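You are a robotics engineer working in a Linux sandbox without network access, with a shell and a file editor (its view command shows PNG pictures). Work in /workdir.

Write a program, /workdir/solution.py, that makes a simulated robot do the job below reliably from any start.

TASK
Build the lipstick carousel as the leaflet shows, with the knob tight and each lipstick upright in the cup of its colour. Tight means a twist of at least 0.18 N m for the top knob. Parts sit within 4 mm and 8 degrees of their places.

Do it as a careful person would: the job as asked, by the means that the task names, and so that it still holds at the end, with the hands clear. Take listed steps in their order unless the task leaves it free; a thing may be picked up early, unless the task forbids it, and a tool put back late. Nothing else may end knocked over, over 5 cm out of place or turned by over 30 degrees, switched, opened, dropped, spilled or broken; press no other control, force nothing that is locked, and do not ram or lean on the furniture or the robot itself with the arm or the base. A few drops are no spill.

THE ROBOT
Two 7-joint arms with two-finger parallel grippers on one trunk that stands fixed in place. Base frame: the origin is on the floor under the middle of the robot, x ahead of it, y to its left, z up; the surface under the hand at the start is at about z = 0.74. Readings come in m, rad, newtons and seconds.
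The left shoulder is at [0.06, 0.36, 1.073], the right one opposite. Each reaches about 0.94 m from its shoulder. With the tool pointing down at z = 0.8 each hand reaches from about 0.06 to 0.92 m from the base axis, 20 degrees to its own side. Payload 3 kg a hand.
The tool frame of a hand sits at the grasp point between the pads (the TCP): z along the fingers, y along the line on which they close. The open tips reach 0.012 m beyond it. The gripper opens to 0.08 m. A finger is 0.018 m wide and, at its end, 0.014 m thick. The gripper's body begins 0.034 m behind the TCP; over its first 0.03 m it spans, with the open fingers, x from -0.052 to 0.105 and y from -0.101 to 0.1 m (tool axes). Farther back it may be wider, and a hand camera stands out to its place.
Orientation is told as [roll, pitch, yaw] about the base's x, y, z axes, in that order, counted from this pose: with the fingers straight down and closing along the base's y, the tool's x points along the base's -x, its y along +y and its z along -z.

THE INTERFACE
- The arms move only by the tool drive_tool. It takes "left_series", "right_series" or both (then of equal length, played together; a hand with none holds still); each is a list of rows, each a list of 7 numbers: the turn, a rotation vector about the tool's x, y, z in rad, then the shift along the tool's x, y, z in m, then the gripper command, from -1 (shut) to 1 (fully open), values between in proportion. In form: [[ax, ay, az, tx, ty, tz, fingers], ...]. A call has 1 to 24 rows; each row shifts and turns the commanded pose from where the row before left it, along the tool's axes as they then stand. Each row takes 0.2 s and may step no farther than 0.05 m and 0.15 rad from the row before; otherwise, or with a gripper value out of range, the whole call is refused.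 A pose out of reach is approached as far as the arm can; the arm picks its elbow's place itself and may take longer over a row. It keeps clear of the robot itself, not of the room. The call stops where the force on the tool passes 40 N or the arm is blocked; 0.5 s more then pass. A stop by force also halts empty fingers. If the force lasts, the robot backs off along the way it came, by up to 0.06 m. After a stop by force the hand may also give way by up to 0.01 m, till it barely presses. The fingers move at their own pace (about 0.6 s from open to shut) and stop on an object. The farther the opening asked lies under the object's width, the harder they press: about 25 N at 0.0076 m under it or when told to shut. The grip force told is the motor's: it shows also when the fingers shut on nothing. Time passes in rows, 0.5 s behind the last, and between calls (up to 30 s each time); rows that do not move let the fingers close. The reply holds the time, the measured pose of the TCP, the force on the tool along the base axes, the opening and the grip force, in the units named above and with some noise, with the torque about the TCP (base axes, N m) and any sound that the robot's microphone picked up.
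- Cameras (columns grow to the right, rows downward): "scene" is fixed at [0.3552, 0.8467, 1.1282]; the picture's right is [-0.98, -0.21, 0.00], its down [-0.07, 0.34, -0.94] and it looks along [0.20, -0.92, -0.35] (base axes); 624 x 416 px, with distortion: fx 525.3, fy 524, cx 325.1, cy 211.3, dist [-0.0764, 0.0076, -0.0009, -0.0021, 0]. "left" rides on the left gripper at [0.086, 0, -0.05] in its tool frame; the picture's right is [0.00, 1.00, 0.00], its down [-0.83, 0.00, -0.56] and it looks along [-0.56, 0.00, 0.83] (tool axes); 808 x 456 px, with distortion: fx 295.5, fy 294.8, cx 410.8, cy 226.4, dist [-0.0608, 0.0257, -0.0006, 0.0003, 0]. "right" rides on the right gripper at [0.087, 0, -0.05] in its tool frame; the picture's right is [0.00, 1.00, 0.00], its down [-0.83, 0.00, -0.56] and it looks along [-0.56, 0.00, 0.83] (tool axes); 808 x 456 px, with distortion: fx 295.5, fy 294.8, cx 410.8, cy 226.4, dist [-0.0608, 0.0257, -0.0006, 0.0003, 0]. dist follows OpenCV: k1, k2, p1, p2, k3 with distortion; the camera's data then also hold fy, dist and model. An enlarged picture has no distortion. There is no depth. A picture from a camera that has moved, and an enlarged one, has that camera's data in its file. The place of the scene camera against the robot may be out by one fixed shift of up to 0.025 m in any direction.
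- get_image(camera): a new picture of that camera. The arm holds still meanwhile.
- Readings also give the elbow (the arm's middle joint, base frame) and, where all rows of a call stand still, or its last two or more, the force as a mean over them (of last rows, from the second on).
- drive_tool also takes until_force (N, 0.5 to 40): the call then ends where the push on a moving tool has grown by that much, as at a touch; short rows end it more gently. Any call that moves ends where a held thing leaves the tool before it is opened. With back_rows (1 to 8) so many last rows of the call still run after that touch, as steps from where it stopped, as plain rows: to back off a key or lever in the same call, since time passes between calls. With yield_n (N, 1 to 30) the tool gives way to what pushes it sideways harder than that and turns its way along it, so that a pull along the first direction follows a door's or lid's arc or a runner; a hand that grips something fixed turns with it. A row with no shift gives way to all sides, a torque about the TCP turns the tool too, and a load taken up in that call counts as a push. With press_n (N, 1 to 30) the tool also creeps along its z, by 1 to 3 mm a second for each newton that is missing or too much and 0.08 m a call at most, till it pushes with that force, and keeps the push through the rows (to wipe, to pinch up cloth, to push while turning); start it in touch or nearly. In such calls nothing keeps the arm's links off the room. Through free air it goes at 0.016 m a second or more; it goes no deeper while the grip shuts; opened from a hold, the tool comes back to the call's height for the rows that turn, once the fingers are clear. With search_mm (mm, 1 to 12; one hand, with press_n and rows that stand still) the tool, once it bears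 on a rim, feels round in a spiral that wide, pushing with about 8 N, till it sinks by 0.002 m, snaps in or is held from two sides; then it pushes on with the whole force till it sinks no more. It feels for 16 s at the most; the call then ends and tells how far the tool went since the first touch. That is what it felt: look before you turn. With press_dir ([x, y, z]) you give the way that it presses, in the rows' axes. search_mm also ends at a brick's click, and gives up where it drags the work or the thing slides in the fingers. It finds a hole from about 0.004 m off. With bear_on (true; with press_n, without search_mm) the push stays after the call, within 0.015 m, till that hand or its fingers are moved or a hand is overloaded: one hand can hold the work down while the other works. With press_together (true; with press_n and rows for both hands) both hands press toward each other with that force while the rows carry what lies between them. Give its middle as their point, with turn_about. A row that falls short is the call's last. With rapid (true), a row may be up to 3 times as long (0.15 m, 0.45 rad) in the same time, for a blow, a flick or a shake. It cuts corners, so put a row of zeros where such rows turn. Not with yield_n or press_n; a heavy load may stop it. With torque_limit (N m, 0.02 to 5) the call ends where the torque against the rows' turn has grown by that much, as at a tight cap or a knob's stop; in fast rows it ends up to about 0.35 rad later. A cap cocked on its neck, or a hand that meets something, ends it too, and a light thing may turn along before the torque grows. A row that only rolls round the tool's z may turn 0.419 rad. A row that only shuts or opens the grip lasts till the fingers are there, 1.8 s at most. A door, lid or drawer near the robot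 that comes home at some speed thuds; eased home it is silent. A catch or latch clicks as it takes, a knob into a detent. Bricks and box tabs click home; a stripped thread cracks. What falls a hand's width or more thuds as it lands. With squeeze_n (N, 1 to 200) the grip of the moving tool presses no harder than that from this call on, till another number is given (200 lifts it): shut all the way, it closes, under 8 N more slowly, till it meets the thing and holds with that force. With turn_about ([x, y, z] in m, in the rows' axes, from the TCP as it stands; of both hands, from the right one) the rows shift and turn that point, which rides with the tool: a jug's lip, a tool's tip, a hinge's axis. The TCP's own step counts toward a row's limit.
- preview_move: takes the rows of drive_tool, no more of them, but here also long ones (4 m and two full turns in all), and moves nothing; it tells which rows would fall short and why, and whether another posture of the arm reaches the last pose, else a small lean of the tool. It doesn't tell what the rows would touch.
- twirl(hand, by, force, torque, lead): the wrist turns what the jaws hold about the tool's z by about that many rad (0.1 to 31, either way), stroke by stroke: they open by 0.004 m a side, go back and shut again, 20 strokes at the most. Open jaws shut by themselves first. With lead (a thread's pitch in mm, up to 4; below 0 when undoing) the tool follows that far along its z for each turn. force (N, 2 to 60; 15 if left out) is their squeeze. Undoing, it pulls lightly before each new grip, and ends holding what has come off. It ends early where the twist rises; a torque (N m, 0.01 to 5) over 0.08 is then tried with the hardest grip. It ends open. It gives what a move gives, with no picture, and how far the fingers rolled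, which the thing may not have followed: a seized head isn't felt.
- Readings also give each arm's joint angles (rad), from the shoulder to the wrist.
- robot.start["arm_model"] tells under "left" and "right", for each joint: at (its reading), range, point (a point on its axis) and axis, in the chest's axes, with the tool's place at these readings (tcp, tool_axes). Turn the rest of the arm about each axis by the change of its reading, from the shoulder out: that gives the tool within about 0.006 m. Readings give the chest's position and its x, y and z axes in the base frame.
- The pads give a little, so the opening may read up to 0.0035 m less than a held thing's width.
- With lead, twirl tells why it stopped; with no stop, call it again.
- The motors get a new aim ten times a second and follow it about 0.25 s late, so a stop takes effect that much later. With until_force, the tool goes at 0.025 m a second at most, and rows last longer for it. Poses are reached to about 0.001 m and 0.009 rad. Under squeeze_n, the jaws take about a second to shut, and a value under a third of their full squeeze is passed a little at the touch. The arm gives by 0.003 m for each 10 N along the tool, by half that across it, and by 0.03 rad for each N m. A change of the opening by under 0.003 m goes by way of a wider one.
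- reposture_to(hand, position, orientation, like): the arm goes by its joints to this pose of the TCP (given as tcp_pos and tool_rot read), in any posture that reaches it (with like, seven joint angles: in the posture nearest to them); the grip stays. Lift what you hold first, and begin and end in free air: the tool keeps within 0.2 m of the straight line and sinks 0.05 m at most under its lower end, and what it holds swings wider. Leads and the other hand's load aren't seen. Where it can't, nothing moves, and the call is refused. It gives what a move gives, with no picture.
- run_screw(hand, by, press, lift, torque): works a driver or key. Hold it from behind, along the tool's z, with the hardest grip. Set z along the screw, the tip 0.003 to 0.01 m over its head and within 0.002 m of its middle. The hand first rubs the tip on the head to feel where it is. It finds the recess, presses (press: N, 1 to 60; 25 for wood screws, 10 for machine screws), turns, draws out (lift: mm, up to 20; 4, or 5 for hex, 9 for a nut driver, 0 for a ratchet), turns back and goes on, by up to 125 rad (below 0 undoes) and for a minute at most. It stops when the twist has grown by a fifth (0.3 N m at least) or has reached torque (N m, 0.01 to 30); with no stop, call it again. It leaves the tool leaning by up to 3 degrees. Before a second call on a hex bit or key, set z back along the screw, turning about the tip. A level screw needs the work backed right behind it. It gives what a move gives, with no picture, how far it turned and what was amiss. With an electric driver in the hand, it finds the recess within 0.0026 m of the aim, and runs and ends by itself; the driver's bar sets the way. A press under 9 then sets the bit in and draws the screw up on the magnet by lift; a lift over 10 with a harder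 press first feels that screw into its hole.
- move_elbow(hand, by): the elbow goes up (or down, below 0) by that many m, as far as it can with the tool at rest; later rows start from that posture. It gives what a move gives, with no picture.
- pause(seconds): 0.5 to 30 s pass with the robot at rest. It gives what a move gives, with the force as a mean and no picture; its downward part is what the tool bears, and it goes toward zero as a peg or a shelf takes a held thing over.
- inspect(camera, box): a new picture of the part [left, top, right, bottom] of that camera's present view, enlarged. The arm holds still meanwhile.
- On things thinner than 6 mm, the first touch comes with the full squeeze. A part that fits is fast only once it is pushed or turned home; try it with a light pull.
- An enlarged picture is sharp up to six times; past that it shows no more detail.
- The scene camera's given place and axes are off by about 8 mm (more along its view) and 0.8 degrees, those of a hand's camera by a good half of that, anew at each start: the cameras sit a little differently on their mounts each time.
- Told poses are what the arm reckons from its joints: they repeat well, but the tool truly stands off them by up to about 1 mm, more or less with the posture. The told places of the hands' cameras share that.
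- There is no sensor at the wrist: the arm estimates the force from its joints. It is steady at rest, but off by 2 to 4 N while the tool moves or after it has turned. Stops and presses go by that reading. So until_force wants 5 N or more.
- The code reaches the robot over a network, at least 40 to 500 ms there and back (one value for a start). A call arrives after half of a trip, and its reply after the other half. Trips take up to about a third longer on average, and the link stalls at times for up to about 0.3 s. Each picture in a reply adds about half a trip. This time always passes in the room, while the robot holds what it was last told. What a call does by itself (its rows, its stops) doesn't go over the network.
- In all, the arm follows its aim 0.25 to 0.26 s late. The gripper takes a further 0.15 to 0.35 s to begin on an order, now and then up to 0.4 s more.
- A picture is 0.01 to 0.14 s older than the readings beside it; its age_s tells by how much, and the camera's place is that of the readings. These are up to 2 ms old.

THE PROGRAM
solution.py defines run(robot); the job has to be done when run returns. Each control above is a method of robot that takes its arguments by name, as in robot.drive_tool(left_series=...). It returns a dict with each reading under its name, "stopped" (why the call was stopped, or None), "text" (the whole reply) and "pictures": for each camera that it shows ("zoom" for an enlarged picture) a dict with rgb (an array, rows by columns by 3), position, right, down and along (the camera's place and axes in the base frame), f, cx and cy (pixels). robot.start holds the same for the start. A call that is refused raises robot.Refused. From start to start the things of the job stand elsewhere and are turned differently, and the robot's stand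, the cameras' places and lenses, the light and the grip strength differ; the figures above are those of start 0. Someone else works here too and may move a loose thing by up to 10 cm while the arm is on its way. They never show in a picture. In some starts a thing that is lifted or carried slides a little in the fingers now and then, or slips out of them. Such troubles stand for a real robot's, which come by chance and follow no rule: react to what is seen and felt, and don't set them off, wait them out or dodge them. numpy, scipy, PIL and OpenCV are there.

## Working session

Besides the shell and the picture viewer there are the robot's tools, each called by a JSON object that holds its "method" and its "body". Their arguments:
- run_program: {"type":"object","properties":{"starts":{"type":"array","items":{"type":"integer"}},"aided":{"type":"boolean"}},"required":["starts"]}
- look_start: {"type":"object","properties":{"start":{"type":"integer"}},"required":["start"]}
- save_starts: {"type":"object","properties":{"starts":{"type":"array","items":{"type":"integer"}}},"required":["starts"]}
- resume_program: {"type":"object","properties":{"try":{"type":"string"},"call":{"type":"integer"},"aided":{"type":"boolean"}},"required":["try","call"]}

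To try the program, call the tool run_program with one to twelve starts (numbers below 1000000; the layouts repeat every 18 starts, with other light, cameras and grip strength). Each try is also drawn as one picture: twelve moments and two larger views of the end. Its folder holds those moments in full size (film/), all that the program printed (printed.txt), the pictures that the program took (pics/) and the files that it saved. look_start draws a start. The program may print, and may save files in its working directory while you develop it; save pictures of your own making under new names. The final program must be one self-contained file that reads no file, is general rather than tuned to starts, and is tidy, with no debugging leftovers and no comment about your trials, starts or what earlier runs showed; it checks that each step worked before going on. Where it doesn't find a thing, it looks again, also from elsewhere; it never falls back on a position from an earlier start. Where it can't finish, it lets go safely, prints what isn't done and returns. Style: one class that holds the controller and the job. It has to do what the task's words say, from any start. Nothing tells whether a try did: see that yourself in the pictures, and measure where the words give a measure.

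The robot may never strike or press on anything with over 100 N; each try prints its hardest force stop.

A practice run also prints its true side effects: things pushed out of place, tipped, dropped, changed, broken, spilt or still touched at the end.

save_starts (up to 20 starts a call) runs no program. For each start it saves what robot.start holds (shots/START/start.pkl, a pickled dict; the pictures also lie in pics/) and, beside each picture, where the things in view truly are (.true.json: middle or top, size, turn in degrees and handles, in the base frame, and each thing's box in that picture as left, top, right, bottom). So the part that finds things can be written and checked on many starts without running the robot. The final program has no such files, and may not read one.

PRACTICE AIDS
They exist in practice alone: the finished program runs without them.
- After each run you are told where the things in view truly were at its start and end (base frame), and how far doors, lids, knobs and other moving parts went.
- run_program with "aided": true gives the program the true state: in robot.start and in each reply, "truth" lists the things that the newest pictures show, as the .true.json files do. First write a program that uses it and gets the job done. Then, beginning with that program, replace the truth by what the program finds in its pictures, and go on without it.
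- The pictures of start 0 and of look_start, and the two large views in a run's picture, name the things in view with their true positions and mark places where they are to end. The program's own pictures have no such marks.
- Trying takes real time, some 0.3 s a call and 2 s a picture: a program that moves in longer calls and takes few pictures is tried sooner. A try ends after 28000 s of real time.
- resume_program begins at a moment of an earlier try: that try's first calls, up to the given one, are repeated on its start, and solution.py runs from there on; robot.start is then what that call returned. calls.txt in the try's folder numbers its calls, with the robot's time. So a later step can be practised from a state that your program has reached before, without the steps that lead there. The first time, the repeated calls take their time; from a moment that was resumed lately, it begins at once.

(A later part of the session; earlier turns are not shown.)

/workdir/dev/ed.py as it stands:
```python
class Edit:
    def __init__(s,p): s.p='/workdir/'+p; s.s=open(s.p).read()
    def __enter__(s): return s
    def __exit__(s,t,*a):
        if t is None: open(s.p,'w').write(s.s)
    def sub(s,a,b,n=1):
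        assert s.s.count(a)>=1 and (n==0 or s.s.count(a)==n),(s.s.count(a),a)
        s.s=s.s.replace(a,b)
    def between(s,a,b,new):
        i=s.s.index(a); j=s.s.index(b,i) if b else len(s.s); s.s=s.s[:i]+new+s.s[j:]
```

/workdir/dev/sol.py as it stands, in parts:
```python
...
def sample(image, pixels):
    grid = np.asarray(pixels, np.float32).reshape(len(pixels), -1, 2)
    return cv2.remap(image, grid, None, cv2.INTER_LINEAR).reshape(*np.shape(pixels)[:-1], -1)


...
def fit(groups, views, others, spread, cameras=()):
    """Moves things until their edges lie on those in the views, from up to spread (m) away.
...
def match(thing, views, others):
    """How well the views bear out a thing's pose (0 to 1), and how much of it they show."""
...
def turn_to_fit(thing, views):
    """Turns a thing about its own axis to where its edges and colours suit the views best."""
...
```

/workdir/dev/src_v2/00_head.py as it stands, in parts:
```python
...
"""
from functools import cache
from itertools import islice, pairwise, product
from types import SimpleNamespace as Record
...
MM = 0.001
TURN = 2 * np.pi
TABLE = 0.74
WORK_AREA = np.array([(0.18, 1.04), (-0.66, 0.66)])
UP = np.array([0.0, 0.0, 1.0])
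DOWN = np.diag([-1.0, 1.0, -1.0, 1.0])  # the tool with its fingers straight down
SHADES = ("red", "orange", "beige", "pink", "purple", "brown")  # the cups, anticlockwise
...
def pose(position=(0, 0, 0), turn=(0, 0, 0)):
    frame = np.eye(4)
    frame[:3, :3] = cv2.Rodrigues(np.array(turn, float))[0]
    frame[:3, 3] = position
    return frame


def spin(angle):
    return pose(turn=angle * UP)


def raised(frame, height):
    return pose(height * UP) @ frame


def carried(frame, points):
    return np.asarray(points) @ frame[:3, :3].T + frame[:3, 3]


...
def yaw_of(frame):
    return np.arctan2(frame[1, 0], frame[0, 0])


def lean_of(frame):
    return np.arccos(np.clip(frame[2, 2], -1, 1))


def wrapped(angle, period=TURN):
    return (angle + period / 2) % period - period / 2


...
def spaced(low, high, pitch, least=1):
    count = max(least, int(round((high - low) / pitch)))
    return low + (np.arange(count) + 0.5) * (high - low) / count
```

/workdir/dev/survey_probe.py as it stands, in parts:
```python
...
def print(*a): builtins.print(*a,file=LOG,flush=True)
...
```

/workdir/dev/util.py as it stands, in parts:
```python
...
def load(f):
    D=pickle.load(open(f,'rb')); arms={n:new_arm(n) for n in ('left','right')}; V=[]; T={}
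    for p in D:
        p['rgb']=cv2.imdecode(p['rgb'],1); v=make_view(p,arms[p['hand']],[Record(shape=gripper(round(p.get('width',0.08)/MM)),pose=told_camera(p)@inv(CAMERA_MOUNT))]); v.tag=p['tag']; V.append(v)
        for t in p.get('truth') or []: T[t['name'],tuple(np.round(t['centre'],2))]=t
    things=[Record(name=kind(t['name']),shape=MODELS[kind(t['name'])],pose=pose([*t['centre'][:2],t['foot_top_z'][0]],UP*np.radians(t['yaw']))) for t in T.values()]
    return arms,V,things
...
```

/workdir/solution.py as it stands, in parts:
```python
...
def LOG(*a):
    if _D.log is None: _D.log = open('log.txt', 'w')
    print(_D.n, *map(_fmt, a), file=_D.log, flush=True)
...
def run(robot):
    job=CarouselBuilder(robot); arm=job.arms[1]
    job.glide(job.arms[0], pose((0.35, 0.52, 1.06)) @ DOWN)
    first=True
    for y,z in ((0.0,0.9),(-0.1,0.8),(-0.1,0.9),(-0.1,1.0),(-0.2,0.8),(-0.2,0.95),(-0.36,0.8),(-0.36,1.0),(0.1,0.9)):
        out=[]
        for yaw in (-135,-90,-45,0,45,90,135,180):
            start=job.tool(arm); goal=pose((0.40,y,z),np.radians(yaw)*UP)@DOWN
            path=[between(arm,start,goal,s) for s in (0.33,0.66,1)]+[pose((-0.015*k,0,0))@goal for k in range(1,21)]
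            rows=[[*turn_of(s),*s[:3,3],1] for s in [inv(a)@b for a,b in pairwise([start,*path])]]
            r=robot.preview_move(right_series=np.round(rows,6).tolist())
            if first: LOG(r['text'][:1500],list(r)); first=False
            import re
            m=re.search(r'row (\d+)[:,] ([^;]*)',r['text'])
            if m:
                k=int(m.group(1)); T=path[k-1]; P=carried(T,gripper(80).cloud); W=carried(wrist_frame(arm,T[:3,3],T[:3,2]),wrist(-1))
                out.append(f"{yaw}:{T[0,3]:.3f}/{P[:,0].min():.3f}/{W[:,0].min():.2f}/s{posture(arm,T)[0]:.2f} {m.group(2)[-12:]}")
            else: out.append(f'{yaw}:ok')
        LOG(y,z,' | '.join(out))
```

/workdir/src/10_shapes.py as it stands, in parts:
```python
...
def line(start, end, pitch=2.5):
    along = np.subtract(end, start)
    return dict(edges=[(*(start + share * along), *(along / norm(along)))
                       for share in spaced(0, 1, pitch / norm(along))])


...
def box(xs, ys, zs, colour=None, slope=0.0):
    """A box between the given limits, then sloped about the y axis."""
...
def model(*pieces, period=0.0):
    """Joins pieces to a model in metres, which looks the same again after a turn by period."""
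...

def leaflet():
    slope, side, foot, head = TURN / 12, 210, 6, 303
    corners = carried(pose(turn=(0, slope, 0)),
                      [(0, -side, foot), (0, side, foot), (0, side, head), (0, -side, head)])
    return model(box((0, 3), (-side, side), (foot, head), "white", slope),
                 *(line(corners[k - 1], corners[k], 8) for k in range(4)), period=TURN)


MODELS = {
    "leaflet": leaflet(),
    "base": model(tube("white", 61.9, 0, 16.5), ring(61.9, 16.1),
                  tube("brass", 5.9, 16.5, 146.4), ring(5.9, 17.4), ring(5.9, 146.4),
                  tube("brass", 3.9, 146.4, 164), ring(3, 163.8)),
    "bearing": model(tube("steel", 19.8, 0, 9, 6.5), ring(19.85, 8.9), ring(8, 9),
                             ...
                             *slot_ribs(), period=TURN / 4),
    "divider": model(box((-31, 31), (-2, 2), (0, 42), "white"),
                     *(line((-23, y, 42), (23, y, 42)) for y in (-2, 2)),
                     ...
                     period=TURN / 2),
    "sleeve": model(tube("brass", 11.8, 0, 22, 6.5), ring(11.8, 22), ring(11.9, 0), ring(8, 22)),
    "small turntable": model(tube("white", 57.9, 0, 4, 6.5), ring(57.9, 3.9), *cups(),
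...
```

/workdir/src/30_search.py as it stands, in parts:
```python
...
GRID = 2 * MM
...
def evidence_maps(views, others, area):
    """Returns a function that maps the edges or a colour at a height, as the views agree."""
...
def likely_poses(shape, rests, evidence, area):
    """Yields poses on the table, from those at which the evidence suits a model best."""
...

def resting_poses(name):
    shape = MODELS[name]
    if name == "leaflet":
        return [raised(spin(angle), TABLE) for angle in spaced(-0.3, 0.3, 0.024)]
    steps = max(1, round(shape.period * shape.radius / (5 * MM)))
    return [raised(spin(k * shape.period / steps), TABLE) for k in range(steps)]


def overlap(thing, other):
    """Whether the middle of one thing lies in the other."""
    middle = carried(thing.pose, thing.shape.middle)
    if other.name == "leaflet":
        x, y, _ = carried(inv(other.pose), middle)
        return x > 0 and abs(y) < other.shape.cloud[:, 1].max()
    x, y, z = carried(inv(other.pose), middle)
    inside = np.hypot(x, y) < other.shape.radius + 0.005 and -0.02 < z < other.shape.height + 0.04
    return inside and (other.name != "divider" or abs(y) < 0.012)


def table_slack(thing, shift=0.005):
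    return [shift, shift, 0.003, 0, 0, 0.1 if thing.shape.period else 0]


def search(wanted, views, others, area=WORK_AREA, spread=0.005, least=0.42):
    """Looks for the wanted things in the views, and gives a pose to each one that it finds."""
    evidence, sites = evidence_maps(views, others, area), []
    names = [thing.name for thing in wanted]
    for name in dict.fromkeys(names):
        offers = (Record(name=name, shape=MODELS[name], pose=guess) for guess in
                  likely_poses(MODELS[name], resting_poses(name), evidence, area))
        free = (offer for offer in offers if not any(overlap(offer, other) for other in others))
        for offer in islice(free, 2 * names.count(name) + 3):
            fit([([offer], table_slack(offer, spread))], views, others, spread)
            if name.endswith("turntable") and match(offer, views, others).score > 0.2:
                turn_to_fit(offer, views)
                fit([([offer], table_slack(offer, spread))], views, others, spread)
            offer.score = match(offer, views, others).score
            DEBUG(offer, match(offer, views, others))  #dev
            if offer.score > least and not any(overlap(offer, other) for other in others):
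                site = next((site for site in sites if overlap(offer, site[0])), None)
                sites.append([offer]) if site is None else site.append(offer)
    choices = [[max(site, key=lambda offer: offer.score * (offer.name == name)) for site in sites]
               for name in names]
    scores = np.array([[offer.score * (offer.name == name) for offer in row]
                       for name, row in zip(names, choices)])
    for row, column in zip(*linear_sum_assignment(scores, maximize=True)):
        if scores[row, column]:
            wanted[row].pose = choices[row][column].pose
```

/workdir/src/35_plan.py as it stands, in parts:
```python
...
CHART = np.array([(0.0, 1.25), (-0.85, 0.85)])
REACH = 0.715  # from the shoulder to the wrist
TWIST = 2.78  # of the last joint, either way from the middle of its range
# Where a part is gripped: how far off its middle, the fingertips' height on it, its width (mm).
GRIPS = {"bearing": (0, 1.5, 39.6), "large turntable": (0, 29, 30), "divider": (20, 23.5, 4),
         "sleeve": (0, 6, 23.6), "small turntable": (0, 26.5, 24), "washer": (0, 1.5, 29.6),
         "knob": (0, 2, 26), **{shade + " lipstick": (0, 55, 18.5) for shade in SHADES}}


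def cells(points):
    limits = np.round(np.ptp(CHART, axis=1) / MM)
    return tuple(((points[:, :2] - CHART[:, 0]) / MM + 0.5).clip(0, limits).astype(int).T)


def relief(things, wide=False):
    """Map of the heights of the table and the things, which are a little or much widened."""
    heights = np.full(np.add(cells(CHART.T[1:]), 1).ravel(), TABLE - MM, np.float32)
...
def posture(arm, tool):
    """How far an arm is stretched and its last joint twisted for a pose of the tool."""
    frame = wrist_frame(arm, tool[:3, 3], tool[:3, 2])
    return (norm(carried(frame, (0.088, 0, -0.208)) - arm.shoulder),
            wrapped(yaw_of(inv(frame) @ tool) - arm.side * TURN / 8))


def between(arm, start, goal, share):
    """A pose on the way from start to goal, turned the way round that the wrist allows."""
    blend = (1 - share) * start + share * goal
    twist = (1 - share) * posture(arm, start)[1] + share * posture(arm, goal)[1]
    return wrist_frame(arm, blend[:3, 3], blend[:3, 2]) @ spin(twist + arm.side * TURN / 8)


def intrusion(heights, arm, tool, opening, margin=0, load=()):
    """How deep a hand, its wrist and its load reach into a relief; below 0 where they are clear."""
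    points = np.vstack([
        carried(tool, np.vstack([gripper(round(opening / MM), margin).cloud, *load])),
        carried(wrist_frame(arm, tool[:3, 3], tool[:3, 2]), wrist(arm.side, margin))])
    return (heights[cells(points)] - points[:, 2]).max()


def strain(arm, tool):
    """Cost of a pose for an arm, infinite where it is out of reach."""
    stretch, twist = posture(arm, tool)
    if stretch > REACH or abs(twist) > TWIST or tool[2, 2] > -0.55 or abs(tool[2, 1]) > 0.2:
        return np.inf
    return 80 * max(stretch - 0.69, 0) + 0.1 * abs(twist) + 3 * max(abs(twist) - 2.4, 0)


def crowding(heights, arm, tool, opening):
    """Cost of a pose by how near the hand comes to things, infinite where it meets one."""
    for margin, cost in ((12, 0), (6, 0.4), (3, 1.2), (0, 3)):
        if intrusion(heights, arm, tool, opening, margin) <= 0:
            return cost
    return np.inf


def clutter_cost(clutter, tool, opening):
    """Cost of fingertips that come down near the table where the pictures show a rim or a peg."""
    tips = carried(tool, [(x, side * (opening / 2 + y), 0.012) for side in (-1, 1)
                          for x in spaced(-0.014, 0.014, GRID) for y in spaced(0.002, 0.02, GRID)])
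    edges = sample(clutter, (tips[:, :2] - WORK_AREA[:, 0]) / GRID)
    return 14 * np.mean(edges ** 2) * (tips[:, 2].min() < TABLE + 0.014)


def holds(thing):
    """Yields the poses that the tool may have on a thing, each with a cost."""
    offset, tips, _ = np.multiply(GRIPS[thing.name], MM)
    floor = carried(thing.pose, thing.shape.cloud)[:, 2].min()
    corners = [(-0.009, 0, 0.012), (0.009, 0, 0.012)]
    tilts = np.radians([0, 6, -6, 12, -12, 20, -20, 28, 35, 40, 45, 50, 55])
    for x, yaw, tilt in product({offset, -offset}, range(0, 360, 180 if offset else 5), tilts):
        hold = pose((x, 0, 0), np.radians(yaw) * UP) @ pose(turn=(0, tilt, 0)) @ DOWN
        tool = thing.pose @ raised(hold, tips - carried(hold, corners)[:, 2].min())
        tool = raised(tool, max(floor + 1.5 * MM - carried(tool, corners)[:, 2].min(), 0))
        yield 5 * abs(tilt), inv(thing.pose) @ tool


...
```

{"method": "run_program", "body": {"starts": [51], "aided": true}}

```text
start 51: the program ran to its end; ended at 10 s after 73 calls; force stops 0; side effects: none; picture: runs/021_start51/film.png
truly, at the start (base frame, m): carousel base middle [0.292, -0.098, 0.822], turned -106.0 degrees; divider middle [0.381, -0.38, 0.766], turned -90.0 degrees; divider middle [0.419, -0.38, 0.766], turned -90.0 degrees; divider middle [0.457, -0.38, 0.766], turned -90.0 degrees; new red lipstick middle [0.288, -0.398, 0.776], turned 72.0 degrees; new orange lipstick middle [0.524, -0.113, 0.776], turned 162.0 degrees; new beige lipstick middle [0.481, -0.135, 0.776], turned 107.0 degrees; new pink lipstick middle [0.436, -0.16, 0.776], turned 110.0 degrees; new purple lipstick middle [0.622, -0.409, 0.776], turned 154.0 degrees; new brown lipstick middle [0.281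, -0.49, 0.776], turned 88.0 degrees; thrust bearing middle [0.297, 0.086, 0.744], turned 67.0 degrees; large pink turntable middle [0.422, 0.302, 0.768], turned -87.0 degrees; spacer sleeve middle [0.671, 0.194, 0.751], turned 177.0 degrees; thrust bearing middle [0.531, 0.015, 0.744], turned 136.0 degrees; small cream turntable middle [0.378, -0.49, 0.761], turned 6.0 degrees; black collar middle [0.286, 0.226, 0.744], turned -31.0 degrees
truly, at the end (base frame, m): carousel base middle [0.292, -0.098, 0.822], turned -106.0 degrees; divider middle [0.381, -0.38, 0.766], turned -90.0 degrees; divider middle [0.419, -0.38, 0.766], turned -90.0 degrees; divider middle [0.457, -0.38, 0.766], turned -90.0 degrees; new red lipstick middle [0.288, -0.398, 0.776], turned 72.0 degrees; new orange lipstick middle [0.524, -0.113, 0.776], turned 162.0 degrees; new beige lipstick middle [0.481, -0.135, 0.776], turned 107.0 degrees; new pink lipstick middle [0.436, -0.16, 0.776], turned 110.0 degrees; new purple lipstick middle [0.622, -0.409, 0.776], turned 154.0 degrees; new brown lipstick middle [0.281, -0.49, 0.776], turned 88.0 degrees; thrust bearing middle [0.297, 0.086, 0.744], turned 67.0 degrees; large pink turntable middle [0.422, 0.302, 0.768], turned -87.0 degrees; spacer sleeve middle [0.671, 0.194, 0.751], turned 177.0 degrees; thrust bearing middle [0.531, 0.015, 0.744], turned 136.0 degrees; small cream turntable middle [0.378, -0.49, 0.761], turned 6.0 degrees; black collar middle [0.286, 0.226, 0.744], turned -31.0 degrees
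```

```bash
cd /workdir && grep -v bias runs/021_start51/log.txt | cut -c1-900; cat runs/021_start51/printed.txt | tail -5
```

```text
0 every row is in reach (stopped text every row is in reach truth pictures)
0 0 0.9 -135:ok | -90:ok | -45:ok | 0:ok | 45:ok | 90:ok | 135:ok | 180:ok
0 -0.1 0.8 -135:ok | -90:ok | -45:ok | 0:ok | 45:ok | 90:ok | 135:ok | 180:ok
0 -0.1 0.9 -135:ok | -90:0.100/-0.002/-0.05/s0.18 he shoulder) | -45:ok | 0:ok | 45:ok | 90:ok | 135:ok | 180:ok
0 -0.1 1 -135:ok | -90:ok | -45:ok | 0:ok | 45:ok | 90:ok | 135:ok | 180:ok
0 -0.2 0.8 -135:0.280/0.185/0.09/s0.20 robot's body | -90:0.220/0.118/0.03/s0.15 he shoulder) | -45:0.220/0.125/0.03/s0.15 he shoulder) | 0:0.220/0.110/0.03/s0.15 he shoulder) | 45:0.220/0.125/0.03/s0.15 he shoulder) | 90:0.220/0.118/0.03/s0.15 he shoulder) | 135:0.220/0.125/0.03/s0.15 he shoulder) | 180:0.220/0.168/0.03/s0.15 he shoulder)
0 -0.2 0.95 -135:0.235/0.140/0.05/s0.17 robot's body | -90:0.235/0.133/0.05/s0.17 he shoulder) | -45:0.220/0.125/0.03/s0.16 he shoulder) | 0:0.235/0.125/0.05/s0.17 he shoulder) | 45:0.220/0.125/0.03/s0.16 he shoulder) | 90:0.235/0.133/0.05/s0.17 he shoulder) | 135:0.235/0.140/0.05/s0.17 he shoulder) | 180:0.235/0.183/0.05/s0.17 he shoulder)
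0 -0.36 0.8 -135:0.340/0.245/0.20/s0.20 robot's body | -90:0.295/0.193/0.16/s0.16 he shoulder) | -45:0.295/0.200/0.16/s0.16 he shoulder) | 0:0.295/0.185/0.16/s0.16 he shoulder) | 45:0.295/0.200/0.16/s0.16 he shoulder) | 90:0.295/0.193/0.16/s0.16 he shoulder) | 135:0.295/0.200/0.16/s0.16 he shoulder) | 180:0.340/0.288/0.20/s0.20 robot's body
0 -0.36 1 -135:0.265/0.170/0.13/s0.18 he shoulder) | -90:0.265/0.163/0.13/s0.18 he shoulder) | -45:0.265/0.170/0.13/s0.18 he shoulder) | 0:0.280/0.170/0.14/s0.19 robot's body | 45:0.265/0.170/0.13/s0.18 robot's body | 90:0.265/0.163/0.13/s0.18 he shoulder) | 135:0.265/0.170/0.13/s0.18 robot's body | 180:0.265/0.213/0.13/s0.18 he shoulder)
0 0.1 0.9 -135:ok | -90:ok | -45:ok | 0:ok | 45:ok | 90:ok | 135:ok | 180:ok
```

```bash
cd /workdir && python - <<'E'
s=open('solution.py').read()
s=s.replace("""((0.0,0.9),(-0.1,0.8),(-0.1,0.9),(-0.1,1.0),(-0.2,0.8),(-0.2,0.95),(-0.36,0.8),(-0.36,1.0),(0.1,0.9))""","((0.0,0.9),(-0.1,0.8),(-0.1,0.9),(-0.1,1.0),(-0.14,0.85),(-0.49,0.8),(-0.49,1.0),(0.1,0.9))")
s=s.replace("""else: out.append(f'{yaw}:ok')""","""else: out.append(f'{yaw}:'+r['text'][:100])
            if yaw==0: LOG(r['text'][:330])""")
open('solution.py','w').write(s)
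E
python - <<'E'
import pickle,numpy as np
np.set_printoptions(precision=3,suppress=True)
s=pickle.load(open('/workdir/shots/0/start.pkl','rb'))
for j in s['arm_model']['right']['joints'] if 'joints' in s['arm_model']['right'] else []: print(j)
print(s['arm_model']['right'].keys())
E
grep -v -E "bias|watcher| track " runs/019_start51/log.txt | awk '$1>=86 && $1<=118' | cut -c1-210
```

```text
dict_keys(['at', 'range', 'point', 'axis', 'slides', 'tcp', 'tool_axes'])
86   settle [0.5190 -0.8578 1.0498] [-1.2 -2.4 -0.1]
87   pick divider [0.4573 -0.3784 0.7452] 90.0  0.93/0.50/0.94 0.85/0.50/0.88 err [0.3 1.6 0.2] tilt 0 yaw -0.0
88   settle [-0.3  0.5 -0.7] [1.  4.3 0.8]
89   lower [-0.3  0.2 -0.5] None (2.7 0.8 1.8)
90   held [-20.1   0.5  35. ] 0.0036 31.1 (2.7 1 1.8)
95   in hand [-0.3  0.1  0.3] [ 7.  17.1  6.9]
95   load divider [0.2588 -0.1292 0.8319] -135.6  0.69/0.50/0.39 0.69/0.71/0.50 err [-0.1  2.1 -0.1] tilt 0 yaw -0.6
95   error [0.6 0.2 1.6] [ -7.7 -14.1   3.5]
96   settle [ 0.3 -0.2 -0.2] [-3.4  2.1 -4.6]
97   lower [ 0.4  0.5 -0.1] None (-0.1 0.2 1.1)
99   swing None (0.8 -0.2 1.4)
102   seat [-0.4 -0.5 -0.2] [-9.7 -0.5 18. ]
102   seat divider [0.3227 -0.1315 0.7706] -46.1  0.82/0.50/0.64 0.82/0.18/0.50 err [-0.2  0.7  0.6] tilt 0 yaw -0.1
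102 == divider 212.3 right 1.9 0.018 (0.2854 -0.8918) 0
104   pick divider [0.4185 -0.3785 0.7453] 89.8  0.91/0.50/0.94 err [-0.5  1.5  0.3] tilt 0 yaw -0.2
105   settle [-0.2 -0.2 -0.2] [ 5.2  0.4 -4.1]
106   pick divider [0.4185 -0.3787 0.7452] 89.9  0.90/0.50/0.94 0.74/0.50/0.87 err [-0.5  1.3  0.2] tilt 0 yaw -0.1
107   settle [0.4 0.  0.3] [-2.1  2.5  4.4]
108   lower [0.2 0.6 0.6] None (1.3 -1.8 1.3)
109   held [-19.6   0.4  36.1] 0.0034 30.8 (1.3 -0.6 1)
113   in hand [-0.9  0.3  0.2] [ 4.8 14.7 -3.5]
113   load divider [0.2570 -0.1287 0.8311] 43.4  0.70/0.50/0.35 0.79/0.82/0.64 err [0.3 1.6 0.1] tilt 0 yaw 0.4
113   error [0.3720 0.1219 0.8473] [ -0.  -17.5   9.6]
114   settle [-0.7 -0.5 -4.8] [ 0.1 -2.5 -0.6]
115   settle [-0.5 -0.3 -4.1] [ 0.1 -2.5 -0.6]
116   settle [-0.1 -0.1  0.5] [-3.9  6.5 -0.6]
117   settle [-0.1 -0.1  0.4] [-2.9  6.5  1.4]
118     TEXT drive_tool 240.2 right hand out of reach, approached as far as the arm can: row 12 (row 12: the arm would meet the robot's body; short by 0.003 m and 0.0 rad)
118   lower [ 0.5 -0.3 15. ] None (-0.9 0.1 -0.6)
```

{"method": "run_program", "body": {"starts": [51], "aided": true}}

```text
start 51: the program ran to its end; ended at 9 s after 65 calls; force stops 0; side effects: none; picture: runs/022_start51/film.png
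truly, at the start (base frame, m): carousel base middle [0.292, -0.098, 0.822], turned -106.0 degrees; divider middle [0.381, -0.38, 0.766], turned -90.0 degrees; divider middle [0.419, -0.38, 0.766], turned -90.0 degrees; divider middle [0.457, -0.38, 0.766], turned -90.0 degrees; new red lipstick middle [0.288, -0.398, 0.776], turned 72.0 degrees; new orange lipstick middle [0.524, -0.113, 0.776], turned 162.0 degrees; new beige lipstick middle [0.481, -0.135, 0.776], turned 107.0 degrees; new pink lipstick middle [0.436, -0.16, 0.776], turned 110.0 degrees; new purple lipstick middle [0.622, -0.409, 0.776], turned 154.0 degrees; new brown lipstick middle [0.281, -0.49, 0.776], turned 88.0 degrees; thrust bearing middle [0.297, 0.086, 0.744], turned 67.0 degrees; large pink turntable middle [0.422, 0.302, 0.768], turned -87.0 degrees; spacer sleeve middle [0.671, 0.194, 0.751], turned 177.0 degrees; thrust bearing middle [0.531, 0.015, 0.744], turned 136.0 degrees; small cream turntable middle [0.378, -0.49, 0.761], turned 6.0 degrees; black collar middle [0.286, 0.226, 0.744], turned -31.0 degrees
truly, at the end (base frame, m): carousel base middle [0.292, -0.098, 0.822], turned -106.0 degrees; divider middle [0.381, -0.38, 0.766], turned -90.0 degrees; divider middle [0.419, -0.38, 0.766], turned -90.0 degrees; divider middle [0.457, -0.38, 0.766], turned -90.0 degrees; new red lipstick middle [0.288, -0.398, 0.776], turned 72.0 degrees; new orange lipstick middle [0.524, -0.113, 0.776], turned 162.0 degrees; new beige lipstick middle [0.481, -0.135, 0.776], turned 107.0 degrees; new pink lipstick middle [0.436, -0.16, 0.776], turned 110.0 degrees; new purple lipstick middle [0.622, -0.409, 0.776], turned 154.0 degrees; new brown lipstick middle [0.281, -0.49,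 0.776], turned 88.0 degrees; thrust bearing middle [0.297, 0.086, 0.744], turned 67.0 degrees; large pink turntable middle [0.422, 0.302, 0.768], turned -87.0 degrees; spacer sleeve middle [0.671, 0.194, 0.751], turned 177.0 degrees; thrust bearing middle [0.531, 0.015, 0.744], turned 136.0 degrees; small cream turntable middle [0.378, -0.49, 0.761], turned 6.0 degrees; black collar middle [0.286, 0.226, 0.744], turned -31.0 degrees
```

```bash
cd /workdir && grep -v bias runs/022_start51/log.txt | sed 's/every row is in reach/ok/g' | cut -c1-420
```

```text
0 ok (stopped text ok truth pictures)
0 ok
0 0 0.9 -135:ok | -90:ok | -45:ok | 0:ok | 45:ok | 90:ok | 135:ok | 180:ok
0 ok
0 -0.1 0.8 -135:ok | -90:ok | -45:ok | 0:ok | 45:ok | 90:ok | 135:ok | 180:ok
0 ok
0 -0.1 0.9 -135:ok | -90:0.100/-0.002/-0.05/s0.18 he shoulder) | -45:ok | 0:ok | 45:ok | 90:ok | 135:ok | 180:ok
0 ok
0 -0.1 1 -135:ok | -90:ok | -45:ok | 0:ok | 45:ok | 90:ok | 135:ok | 180:ok
0 right hand would fall short: row 17, 18, 19, 20, 21, 22, 23 (row 17: joint 4 at its end (1 is at the shoulder); short by 0.004 m and 0.0 rad; another posture of the arm reaches the last pose)
0 -0.14 0.85 -135:0.220/0.125/0.04/s0.18 he shoulder) | -90:0.190/0.088/0.01/s0.17 he shoulder) | -45:0.190/0.095/0.01/s0.17 he shoulder) | 0:0.190/0.080/0.01/s0.17 he shoulder) | 45:0.190/0.095/0.01/s0.17 he shoulder) | 90:0.190/0.088/0.01/s0.17 he shoulder) | 135:0.190/0.095/0.01/s0.17 he shoulder) | 180:0.190/0.138/0.01/s0.17 he shoulder)
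0 right hand would fall short: row 13, 14, 15, 16, 17, 18, 19, 20, 21, 22, 23 (row 13: the arm would meet the robot's body; short by 0.011 m and 0.0 rad; no clear posture reaches the last pose from here)
0 -0.49 0.8 -135:0.250/0.155/0.11/s0.16 robot's body | -90:0.250/0.148/0.11/s0.16 robot's body | -45:0.250/0.155/0.11/s0.16 robot's body | 0:0.250/0.140/0.11/s0.16 robot's body | 45:0.250/0.155/0.11/s0.16 robot's body | 90:0.250/0.148/0.11/s0.16 robot's body | 135:0.265/0.170/0.12/s0.17 he shoulder) | 180:0.295/0.243/0.15/s0.19 robot's body
0 right hand would fall short: row 15, 16, 17, 18, 19, 20, 21, 22, 23 (row 15: joint 2, 4 at its end (1 is at the shoulder); short by 0.005 m and 0.0 rad; no clear posture reaches the last pose from here; it does with the tool turned by [0.367, 0.367, 0.0] rad about the base axes)
0 -0.49 1 -135:0.220/0.125/0.08/s0.18 robot's body | -90:0.220/0.118/0.08/s0.18 he shoulder) | -45:0.220/0.125/0.08/s0.18 robot's body | 0:0.220/0.110/0.08/s0.18 he shoulder) | 45:0.220/0.125/0.08/s0.18 robot's body | 90:0.220/0.118/0.08/s0.18 he shoulder) | 135:0.220/0.125/0.08/s0.18 he shoulder) | 180:0.220/0.168/0.08/s0.18 he shoulder)
0 ok
0 0.1 0.9 -135:ok | -90:ok | -45:ok | 0:ok | 45:ok | 90:ok | 135:ok | 180:ok
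```

```bash
cd /workdir && cp -r src dev/src_v3 && cd dev && python - <<'E'
from ed import Edit
with Edit('src/00_head.py') as e:
    e.sub("from functools import cache\nfrom itertools import islice, pairwise, product","from contextlib import suppress\nfrom functools import cache\nfrom itertools import combinations, islice, pairwise, product")
    e.sub("def wrapped(","def is_lying(thing):\n    return lean_of(thing.pose) > TURN / 8\n\n\ndef wrapped(")
with Edit('src/10_shapes.py') as e:
    e.between('    "divider": model(box','    "sleeve"','    "divider": divider(),\n')
    e.sub("def leaflet():",'''def divider():
    half = [(24, 0), (30.9, 0), (30.9, 34), (30.3, 37.1), (28.6, 39.7), (26, 41.4), (23, 42), (0, 42)]
    return model(box((-31, 31), (-2, 2), (0, 42), "white"),
                 *(line((side * x, y, z), (side * next_x, y, next_z)) for side in (-1, 1)
                   for y in (-2, 2) for (x, z), (next_x, next_z) in pairwise(half)), period=TURN / 2)


def leaflet():''')
with Edit('src/30_search.py') as e:
    e.between("def resting_poses(name):","def overlap(",'''def lying_pose(name):
    """A part on its side at height 0, with its top toward x."""
    frame = pose(turn=(0, TURN / 4, 0)) @ spin(TURN / 4) @ pose(-MODELS[name].middle)
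    return raised(frame, -carried(frame, MODELS[name].cloud)[:, 2].min())


def resting_poses(name, level, fallen):
    """Yields a list of poses for each way in which a part may rest on a level."""
    shape = MODELS[name]
    angles = (spaced(-0.3, 0.3, 0.024) if name == "leaflet"
              else spaced(0, shape.period, 5 * MM / shape.radius))
    yield [raised(spin(angle), level) for angle in angles]
    if fallen and name.endswith(("divider", "sleeve", "knob", "lipstick")):
        yield [raised(spin(angle), level) @ lying_pose(name)
               for angle in spaced(0, TURN, 6 * MM / shape.size)]


''')
    e.between("def table_slack(","            offer.score = match",'''def table_slack(thing, shift=0.005, rise=0.003):
    return [shift, shift, rise, 0, 0, 0.1 if thing.shape.period or is_lying(thing) else 0]


def search(wanted, views, others, area=WORK_AREA, spread=0.005, least=0.42, level=TABLE,
           fallen=False):
    """Looks for the wanted things in the views, and gives a pose to each one that it finds."""
    evidence, sites = evidence_maps(views, others, area), []
    names = [thing.name for thing in wanted]
    for name, rests in ((name, rests) for name in dict.fromkeys(names)
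                        for rests in resting_poses(name, level, fallen)):
        offers = (Record(name=name, shape=MODELS[name], pose=guess)
                  for guess in likely_poses(MODELS[name], rests, evidence, area))
        free = (offer for offer in offers if not any(overlap(offer, other) for other in others))
        for offer in islice(free, 2 * names.count(name) + 3):
            fit([([offer], table_slack(offer, spread))], views, others, spread)
            if name.endswith("turntable") and match(offer, views, others).score > 0.2:
                turn_to_fit(offer, views)
                fit([([offer], table_slack(offer, spread))], views, others, spread)
''')
with Edit('src/35_plan.py') as e:
    e.sub("REACH = 0.715  # from the shoulder to the wrist","FOLDED, STRETCHED = 0.19, 0.715  # how near and how far the wrist gets from the shoulder")
    e.between('GRIPS = {','def cells(','''GRIPS = {"bearing": (0, 1.5, 39.6), "large turntable": (0, 29, 30), "divider": (20, 23.5, 4),
         "lying divider": (0, 18, 62), "sleeve": (0, 6, 23.6), "small turntable": (0, 26.5, 24),
         "washer": (0, 1.5, 29.6), "knob": (0, 2, 26),
         **{shade + " lipstick": (0, 55, 18.5) for shade in SHADES}}


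def grip_on(thing):
    sizes = GRIPS.get("lying " * bool(is_lying(thing)) + thing.name, GRIPS[thing.name])
    return Record(**dict(zip(("offset", "tips", "width"), np.multiply(sizes, MM))))


''')
    e.between("def strain(","def crowding(",'''def strain(arm, tool):
    """Cost of a pose for an arm, infinite where it is out of reach."""
    stretch, twist = posture(arm, tool)
    if not FOLDED + 0.03 < stretch < STRETCHED or abs(twist) > TWIST or tool[2, 2] > -0.55:
        return np.inf
    return (80 * max(stretch - 0.69, 0.245 - stretch, 0)
            + 0.1 * abs(twist) + 3 * max(abs(twist) - 2.4, 0))


''')
    e.between("def holds(thing):",None,'''def holds(thing, grip):
    """Yields the poses that the tool may have on a thing, each with a cost."""
    yaws, fall = np.radians(range(0, 360, 180 if grip.offset else 5)), 0
    if is_lying(thing):
        yaws, fall = [np.arctan2(-thing.pose[2, 1], -thing.pose[2, 0])], TURN / 4
    tilts = np.radians([0, 6, -6, 12, -12, 20, -20, 28, 35, 40, 45, 50, 55])
    for x, yaw, tilt in product({grip.offset, -grip.offset}, yaws, tilts):
        hold = pose((x, 0, 0), yaw * UP) @ pose(turn=(0, tilt - fall, 0)) @ DOWN
        yield 5 * abs(tilt), raised(hold, grip.tips - lowest_tip(hold, 0))


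def lowest_tip(tool, opening):
    return tool[2] @ (0, 0, 0.012, 1) - abs(tool[2, :2]) @ (0.009, opening / 2 + 0.015)


def is_squat(thing):
    return thing.shape.height < 0.03


def approaches(thing, grip, rough):
    """Yields costs and openings with which the fingers may come down, and how the tool stands
    off. In a tight corner one finger can sweep a low part in, and a rough grip can be askew.
    """
    yield 0, grip.width + 0.014, np.eye(4)
    yield 0.5, grip.width + 0.008, np.eye(4)
    for share in (-1, -0.5, 0.5, 1) * int(is_squat(thing)):
        yield 3 + abs(share), 0.08, pose((0, share * (0.037 - grip.width / 2), 0))
        if rough and thing.shape.height > 0.02:
            skew = pose(0.008 * UP, (0.3 * share, 0, 0)) @ pose(-0.008 * UP)
            yield 3 * abs(share), grip.width + 0.012, skew


def release_opening(grip):
    return grip.width + 0.007


def fall_height(heights, arm, tool, grip):
    """How far above its seat a thing has to be let go for the hand to keep clear."""
    opening = release_opening(grip)
    return max(intrusion(heights, arm, tool, opening) > 0 and
               intrusion(heights, arm, tool, opening, 3), 0)


def plan_setting(arm, grip, hold, places, heights):
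    """The best of the places, and the pose in it, for a thing that is held like this."""
    best = Record(cost=np.inf)
    for place in places:
        for seat in place.seats:
            tool = place.carrier.pose @ seat @ hold
            # With its camera on its own side, a hand leaves the other hand a second view.
            cost = strain(arm, tool) + 0.4 * abs(wrapped(yaw_of(tool) - 2.2 * arm.side))
            if cost < best.cost:
                fall = fall_height(heights, arm, tool, grip)
                cost += (np.inf if fall > place.slide else 3 + 5 * fall if fall
                         else crowding(heights, arm, tool, release_opening(grip)))
            if cost < best.cost:
                best = Record(cost=cost, place=place, seat=seat)
    return best


def plan_transfer(arms, thing, places, others, clutter):
    """Chooses the arm, the grip and the place for a thing; None where there is no way."""
    heights, grip = relief([other for other in others if other is not thing]), grip_on(thing)
    floor = carried(thing.pose, thing.shape.cloud)[:, 2].min() + 1.5 * MM
    ways, options = list(approaches(thing, grip, rough=not places[0].depth)), []
    for arm, (cost, hold) in product(arms, holds(thing, grip)):
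        tool = thing.pose @ hold
        cost += 6 * max(arm.side * (places[0].carrier.pose - tool)[1, 3], 0)
        for failed in thing.failed_grips:
            cost += 3 * (tool[:, 1] @ failed[:, 1]) ** 8 + max(tool[:, 0] @ failed[:, 0], 0) ** 8
        options += [Record(cost=cost + extra, arm=arm, hold=hold, tool=tool @ off, opening=opening)
                    for extra, opening, off in ways]
    best, setting_costs = Record(cost=np.inf), {}
    for option in sorted(options, key=lambda option: option.cost):
        arm, hold = option.arm, option.hold
        if option.cost < best.cost:
            tool = raised(option.tool, max(floor - lowest_tip(option.tool, option.opening), 0))
            option.approach = inv(thing.pose) @ tool
            option.cost += strain(arm, tool)
        if option.cost < best.cost:
            kind = arm.name, *np.round(hold if thing.shape.period else hold[2], 3).flat
            if kind not in setting_costs:
                setting_costs[kind] = plan_setting(arm, grip, hold, places, heights).cost
            option.cost += setting_costs[kind]
        if option.cost < best.cost:
            option.cost += (clutter_cost(clutter, tool, option.opening)
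                            + crowding(heights, arm, tool, option.opening))
            best = min(best, option, key=lambda option: option.cost)
    if best.cost == np.inf:
        return None
    setting = plan_setting(best.arm, grip, best.hold, places, heights)
    return Record(thing=thing, grip=grip, place=setting.place, seat=setting.seat, **vars(best))


def free_spot(thing, others, clutter):
    """A bare spot between the things on the table, with room for a hand and in easy reach."""
    spots = np.array([(a.pose + b.pose)[:2, 3] / 2 for a, b in combinations(others, 2)])
    bare = np.uint8(relief([other for other in others if other is not thing]) < TABLE)
    room = cv2.distanceTransform(bare, cv2.DIST_L2, 3)[cells(spots)] * MM
    rough = sample(cv2.blur(clutter ** 2, (25, 25)), (spots - WORK_AREA[:, 0]) / GRID)[:, 0]
    handy = (0.5, np.copysign(0.25, thing.pose[1, 3]))
    merit = room.clip(max=0.09) - 0.5 * rough - 0.1 * norm(spots - handy, axis=1)
    return pose((*spots[np.argmax(merit)], TABLE))


''')
E
cd .. && python - <<'E'
import pickle,numpy as np
np.set_printoptions(precision=3,suppress=True,linewidth=200)
s=pickle.load(open('/workdir/shots/0/start.pkl','rb'))
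for k,v in s['arm_model']['left'].items(): print(k,np.array(v).tolist() if k!='slides' else v)
E
```

```text
at [0.23387, -0.02827, 0.08221, 2.25898, 0.00314, 0.91036, 0.31451]
range [[-2.86234, 2.86234], [-1.72788, 1.72788], [-2.86234, 2.86234], [0.10472, 3.03687], [-2.86234, 2.86234], [-0.57596, 3.12414], [-3.64774, 2.07694]]
point [[0.06, 0.36, 0.0], [0.06, 0.36, 0.0], [0.0513, 0.3621, 0.3159], [0.1297, 0.3364, 0.3182], [0.4662, 0.2268, 0.1479], [0.4662, 0.2268, 0.1479], [0.55, 0.1996, 0.041]]
axis [[0.0, 0.0, -1.0], [0.2317, 0.9728, 0.0], [0.0275, -0.0066, -0.9996], [0.3107, 0.9505, 0.0023], [-0.7513, 0.2441, 0.6131], [0.3089, 0.9511, -0.0001], [-0.0004, 0.0002, 1.0]]
slides [False, False, False, False, False, False, False]
tcp [0.55, 0.1996, -0.059]
tool_axes [[-1.0, -0.0005, -0.0004], [-0.0005, 1.0, -0.0002], [0.0004, -0.0002, -1.0]]
```

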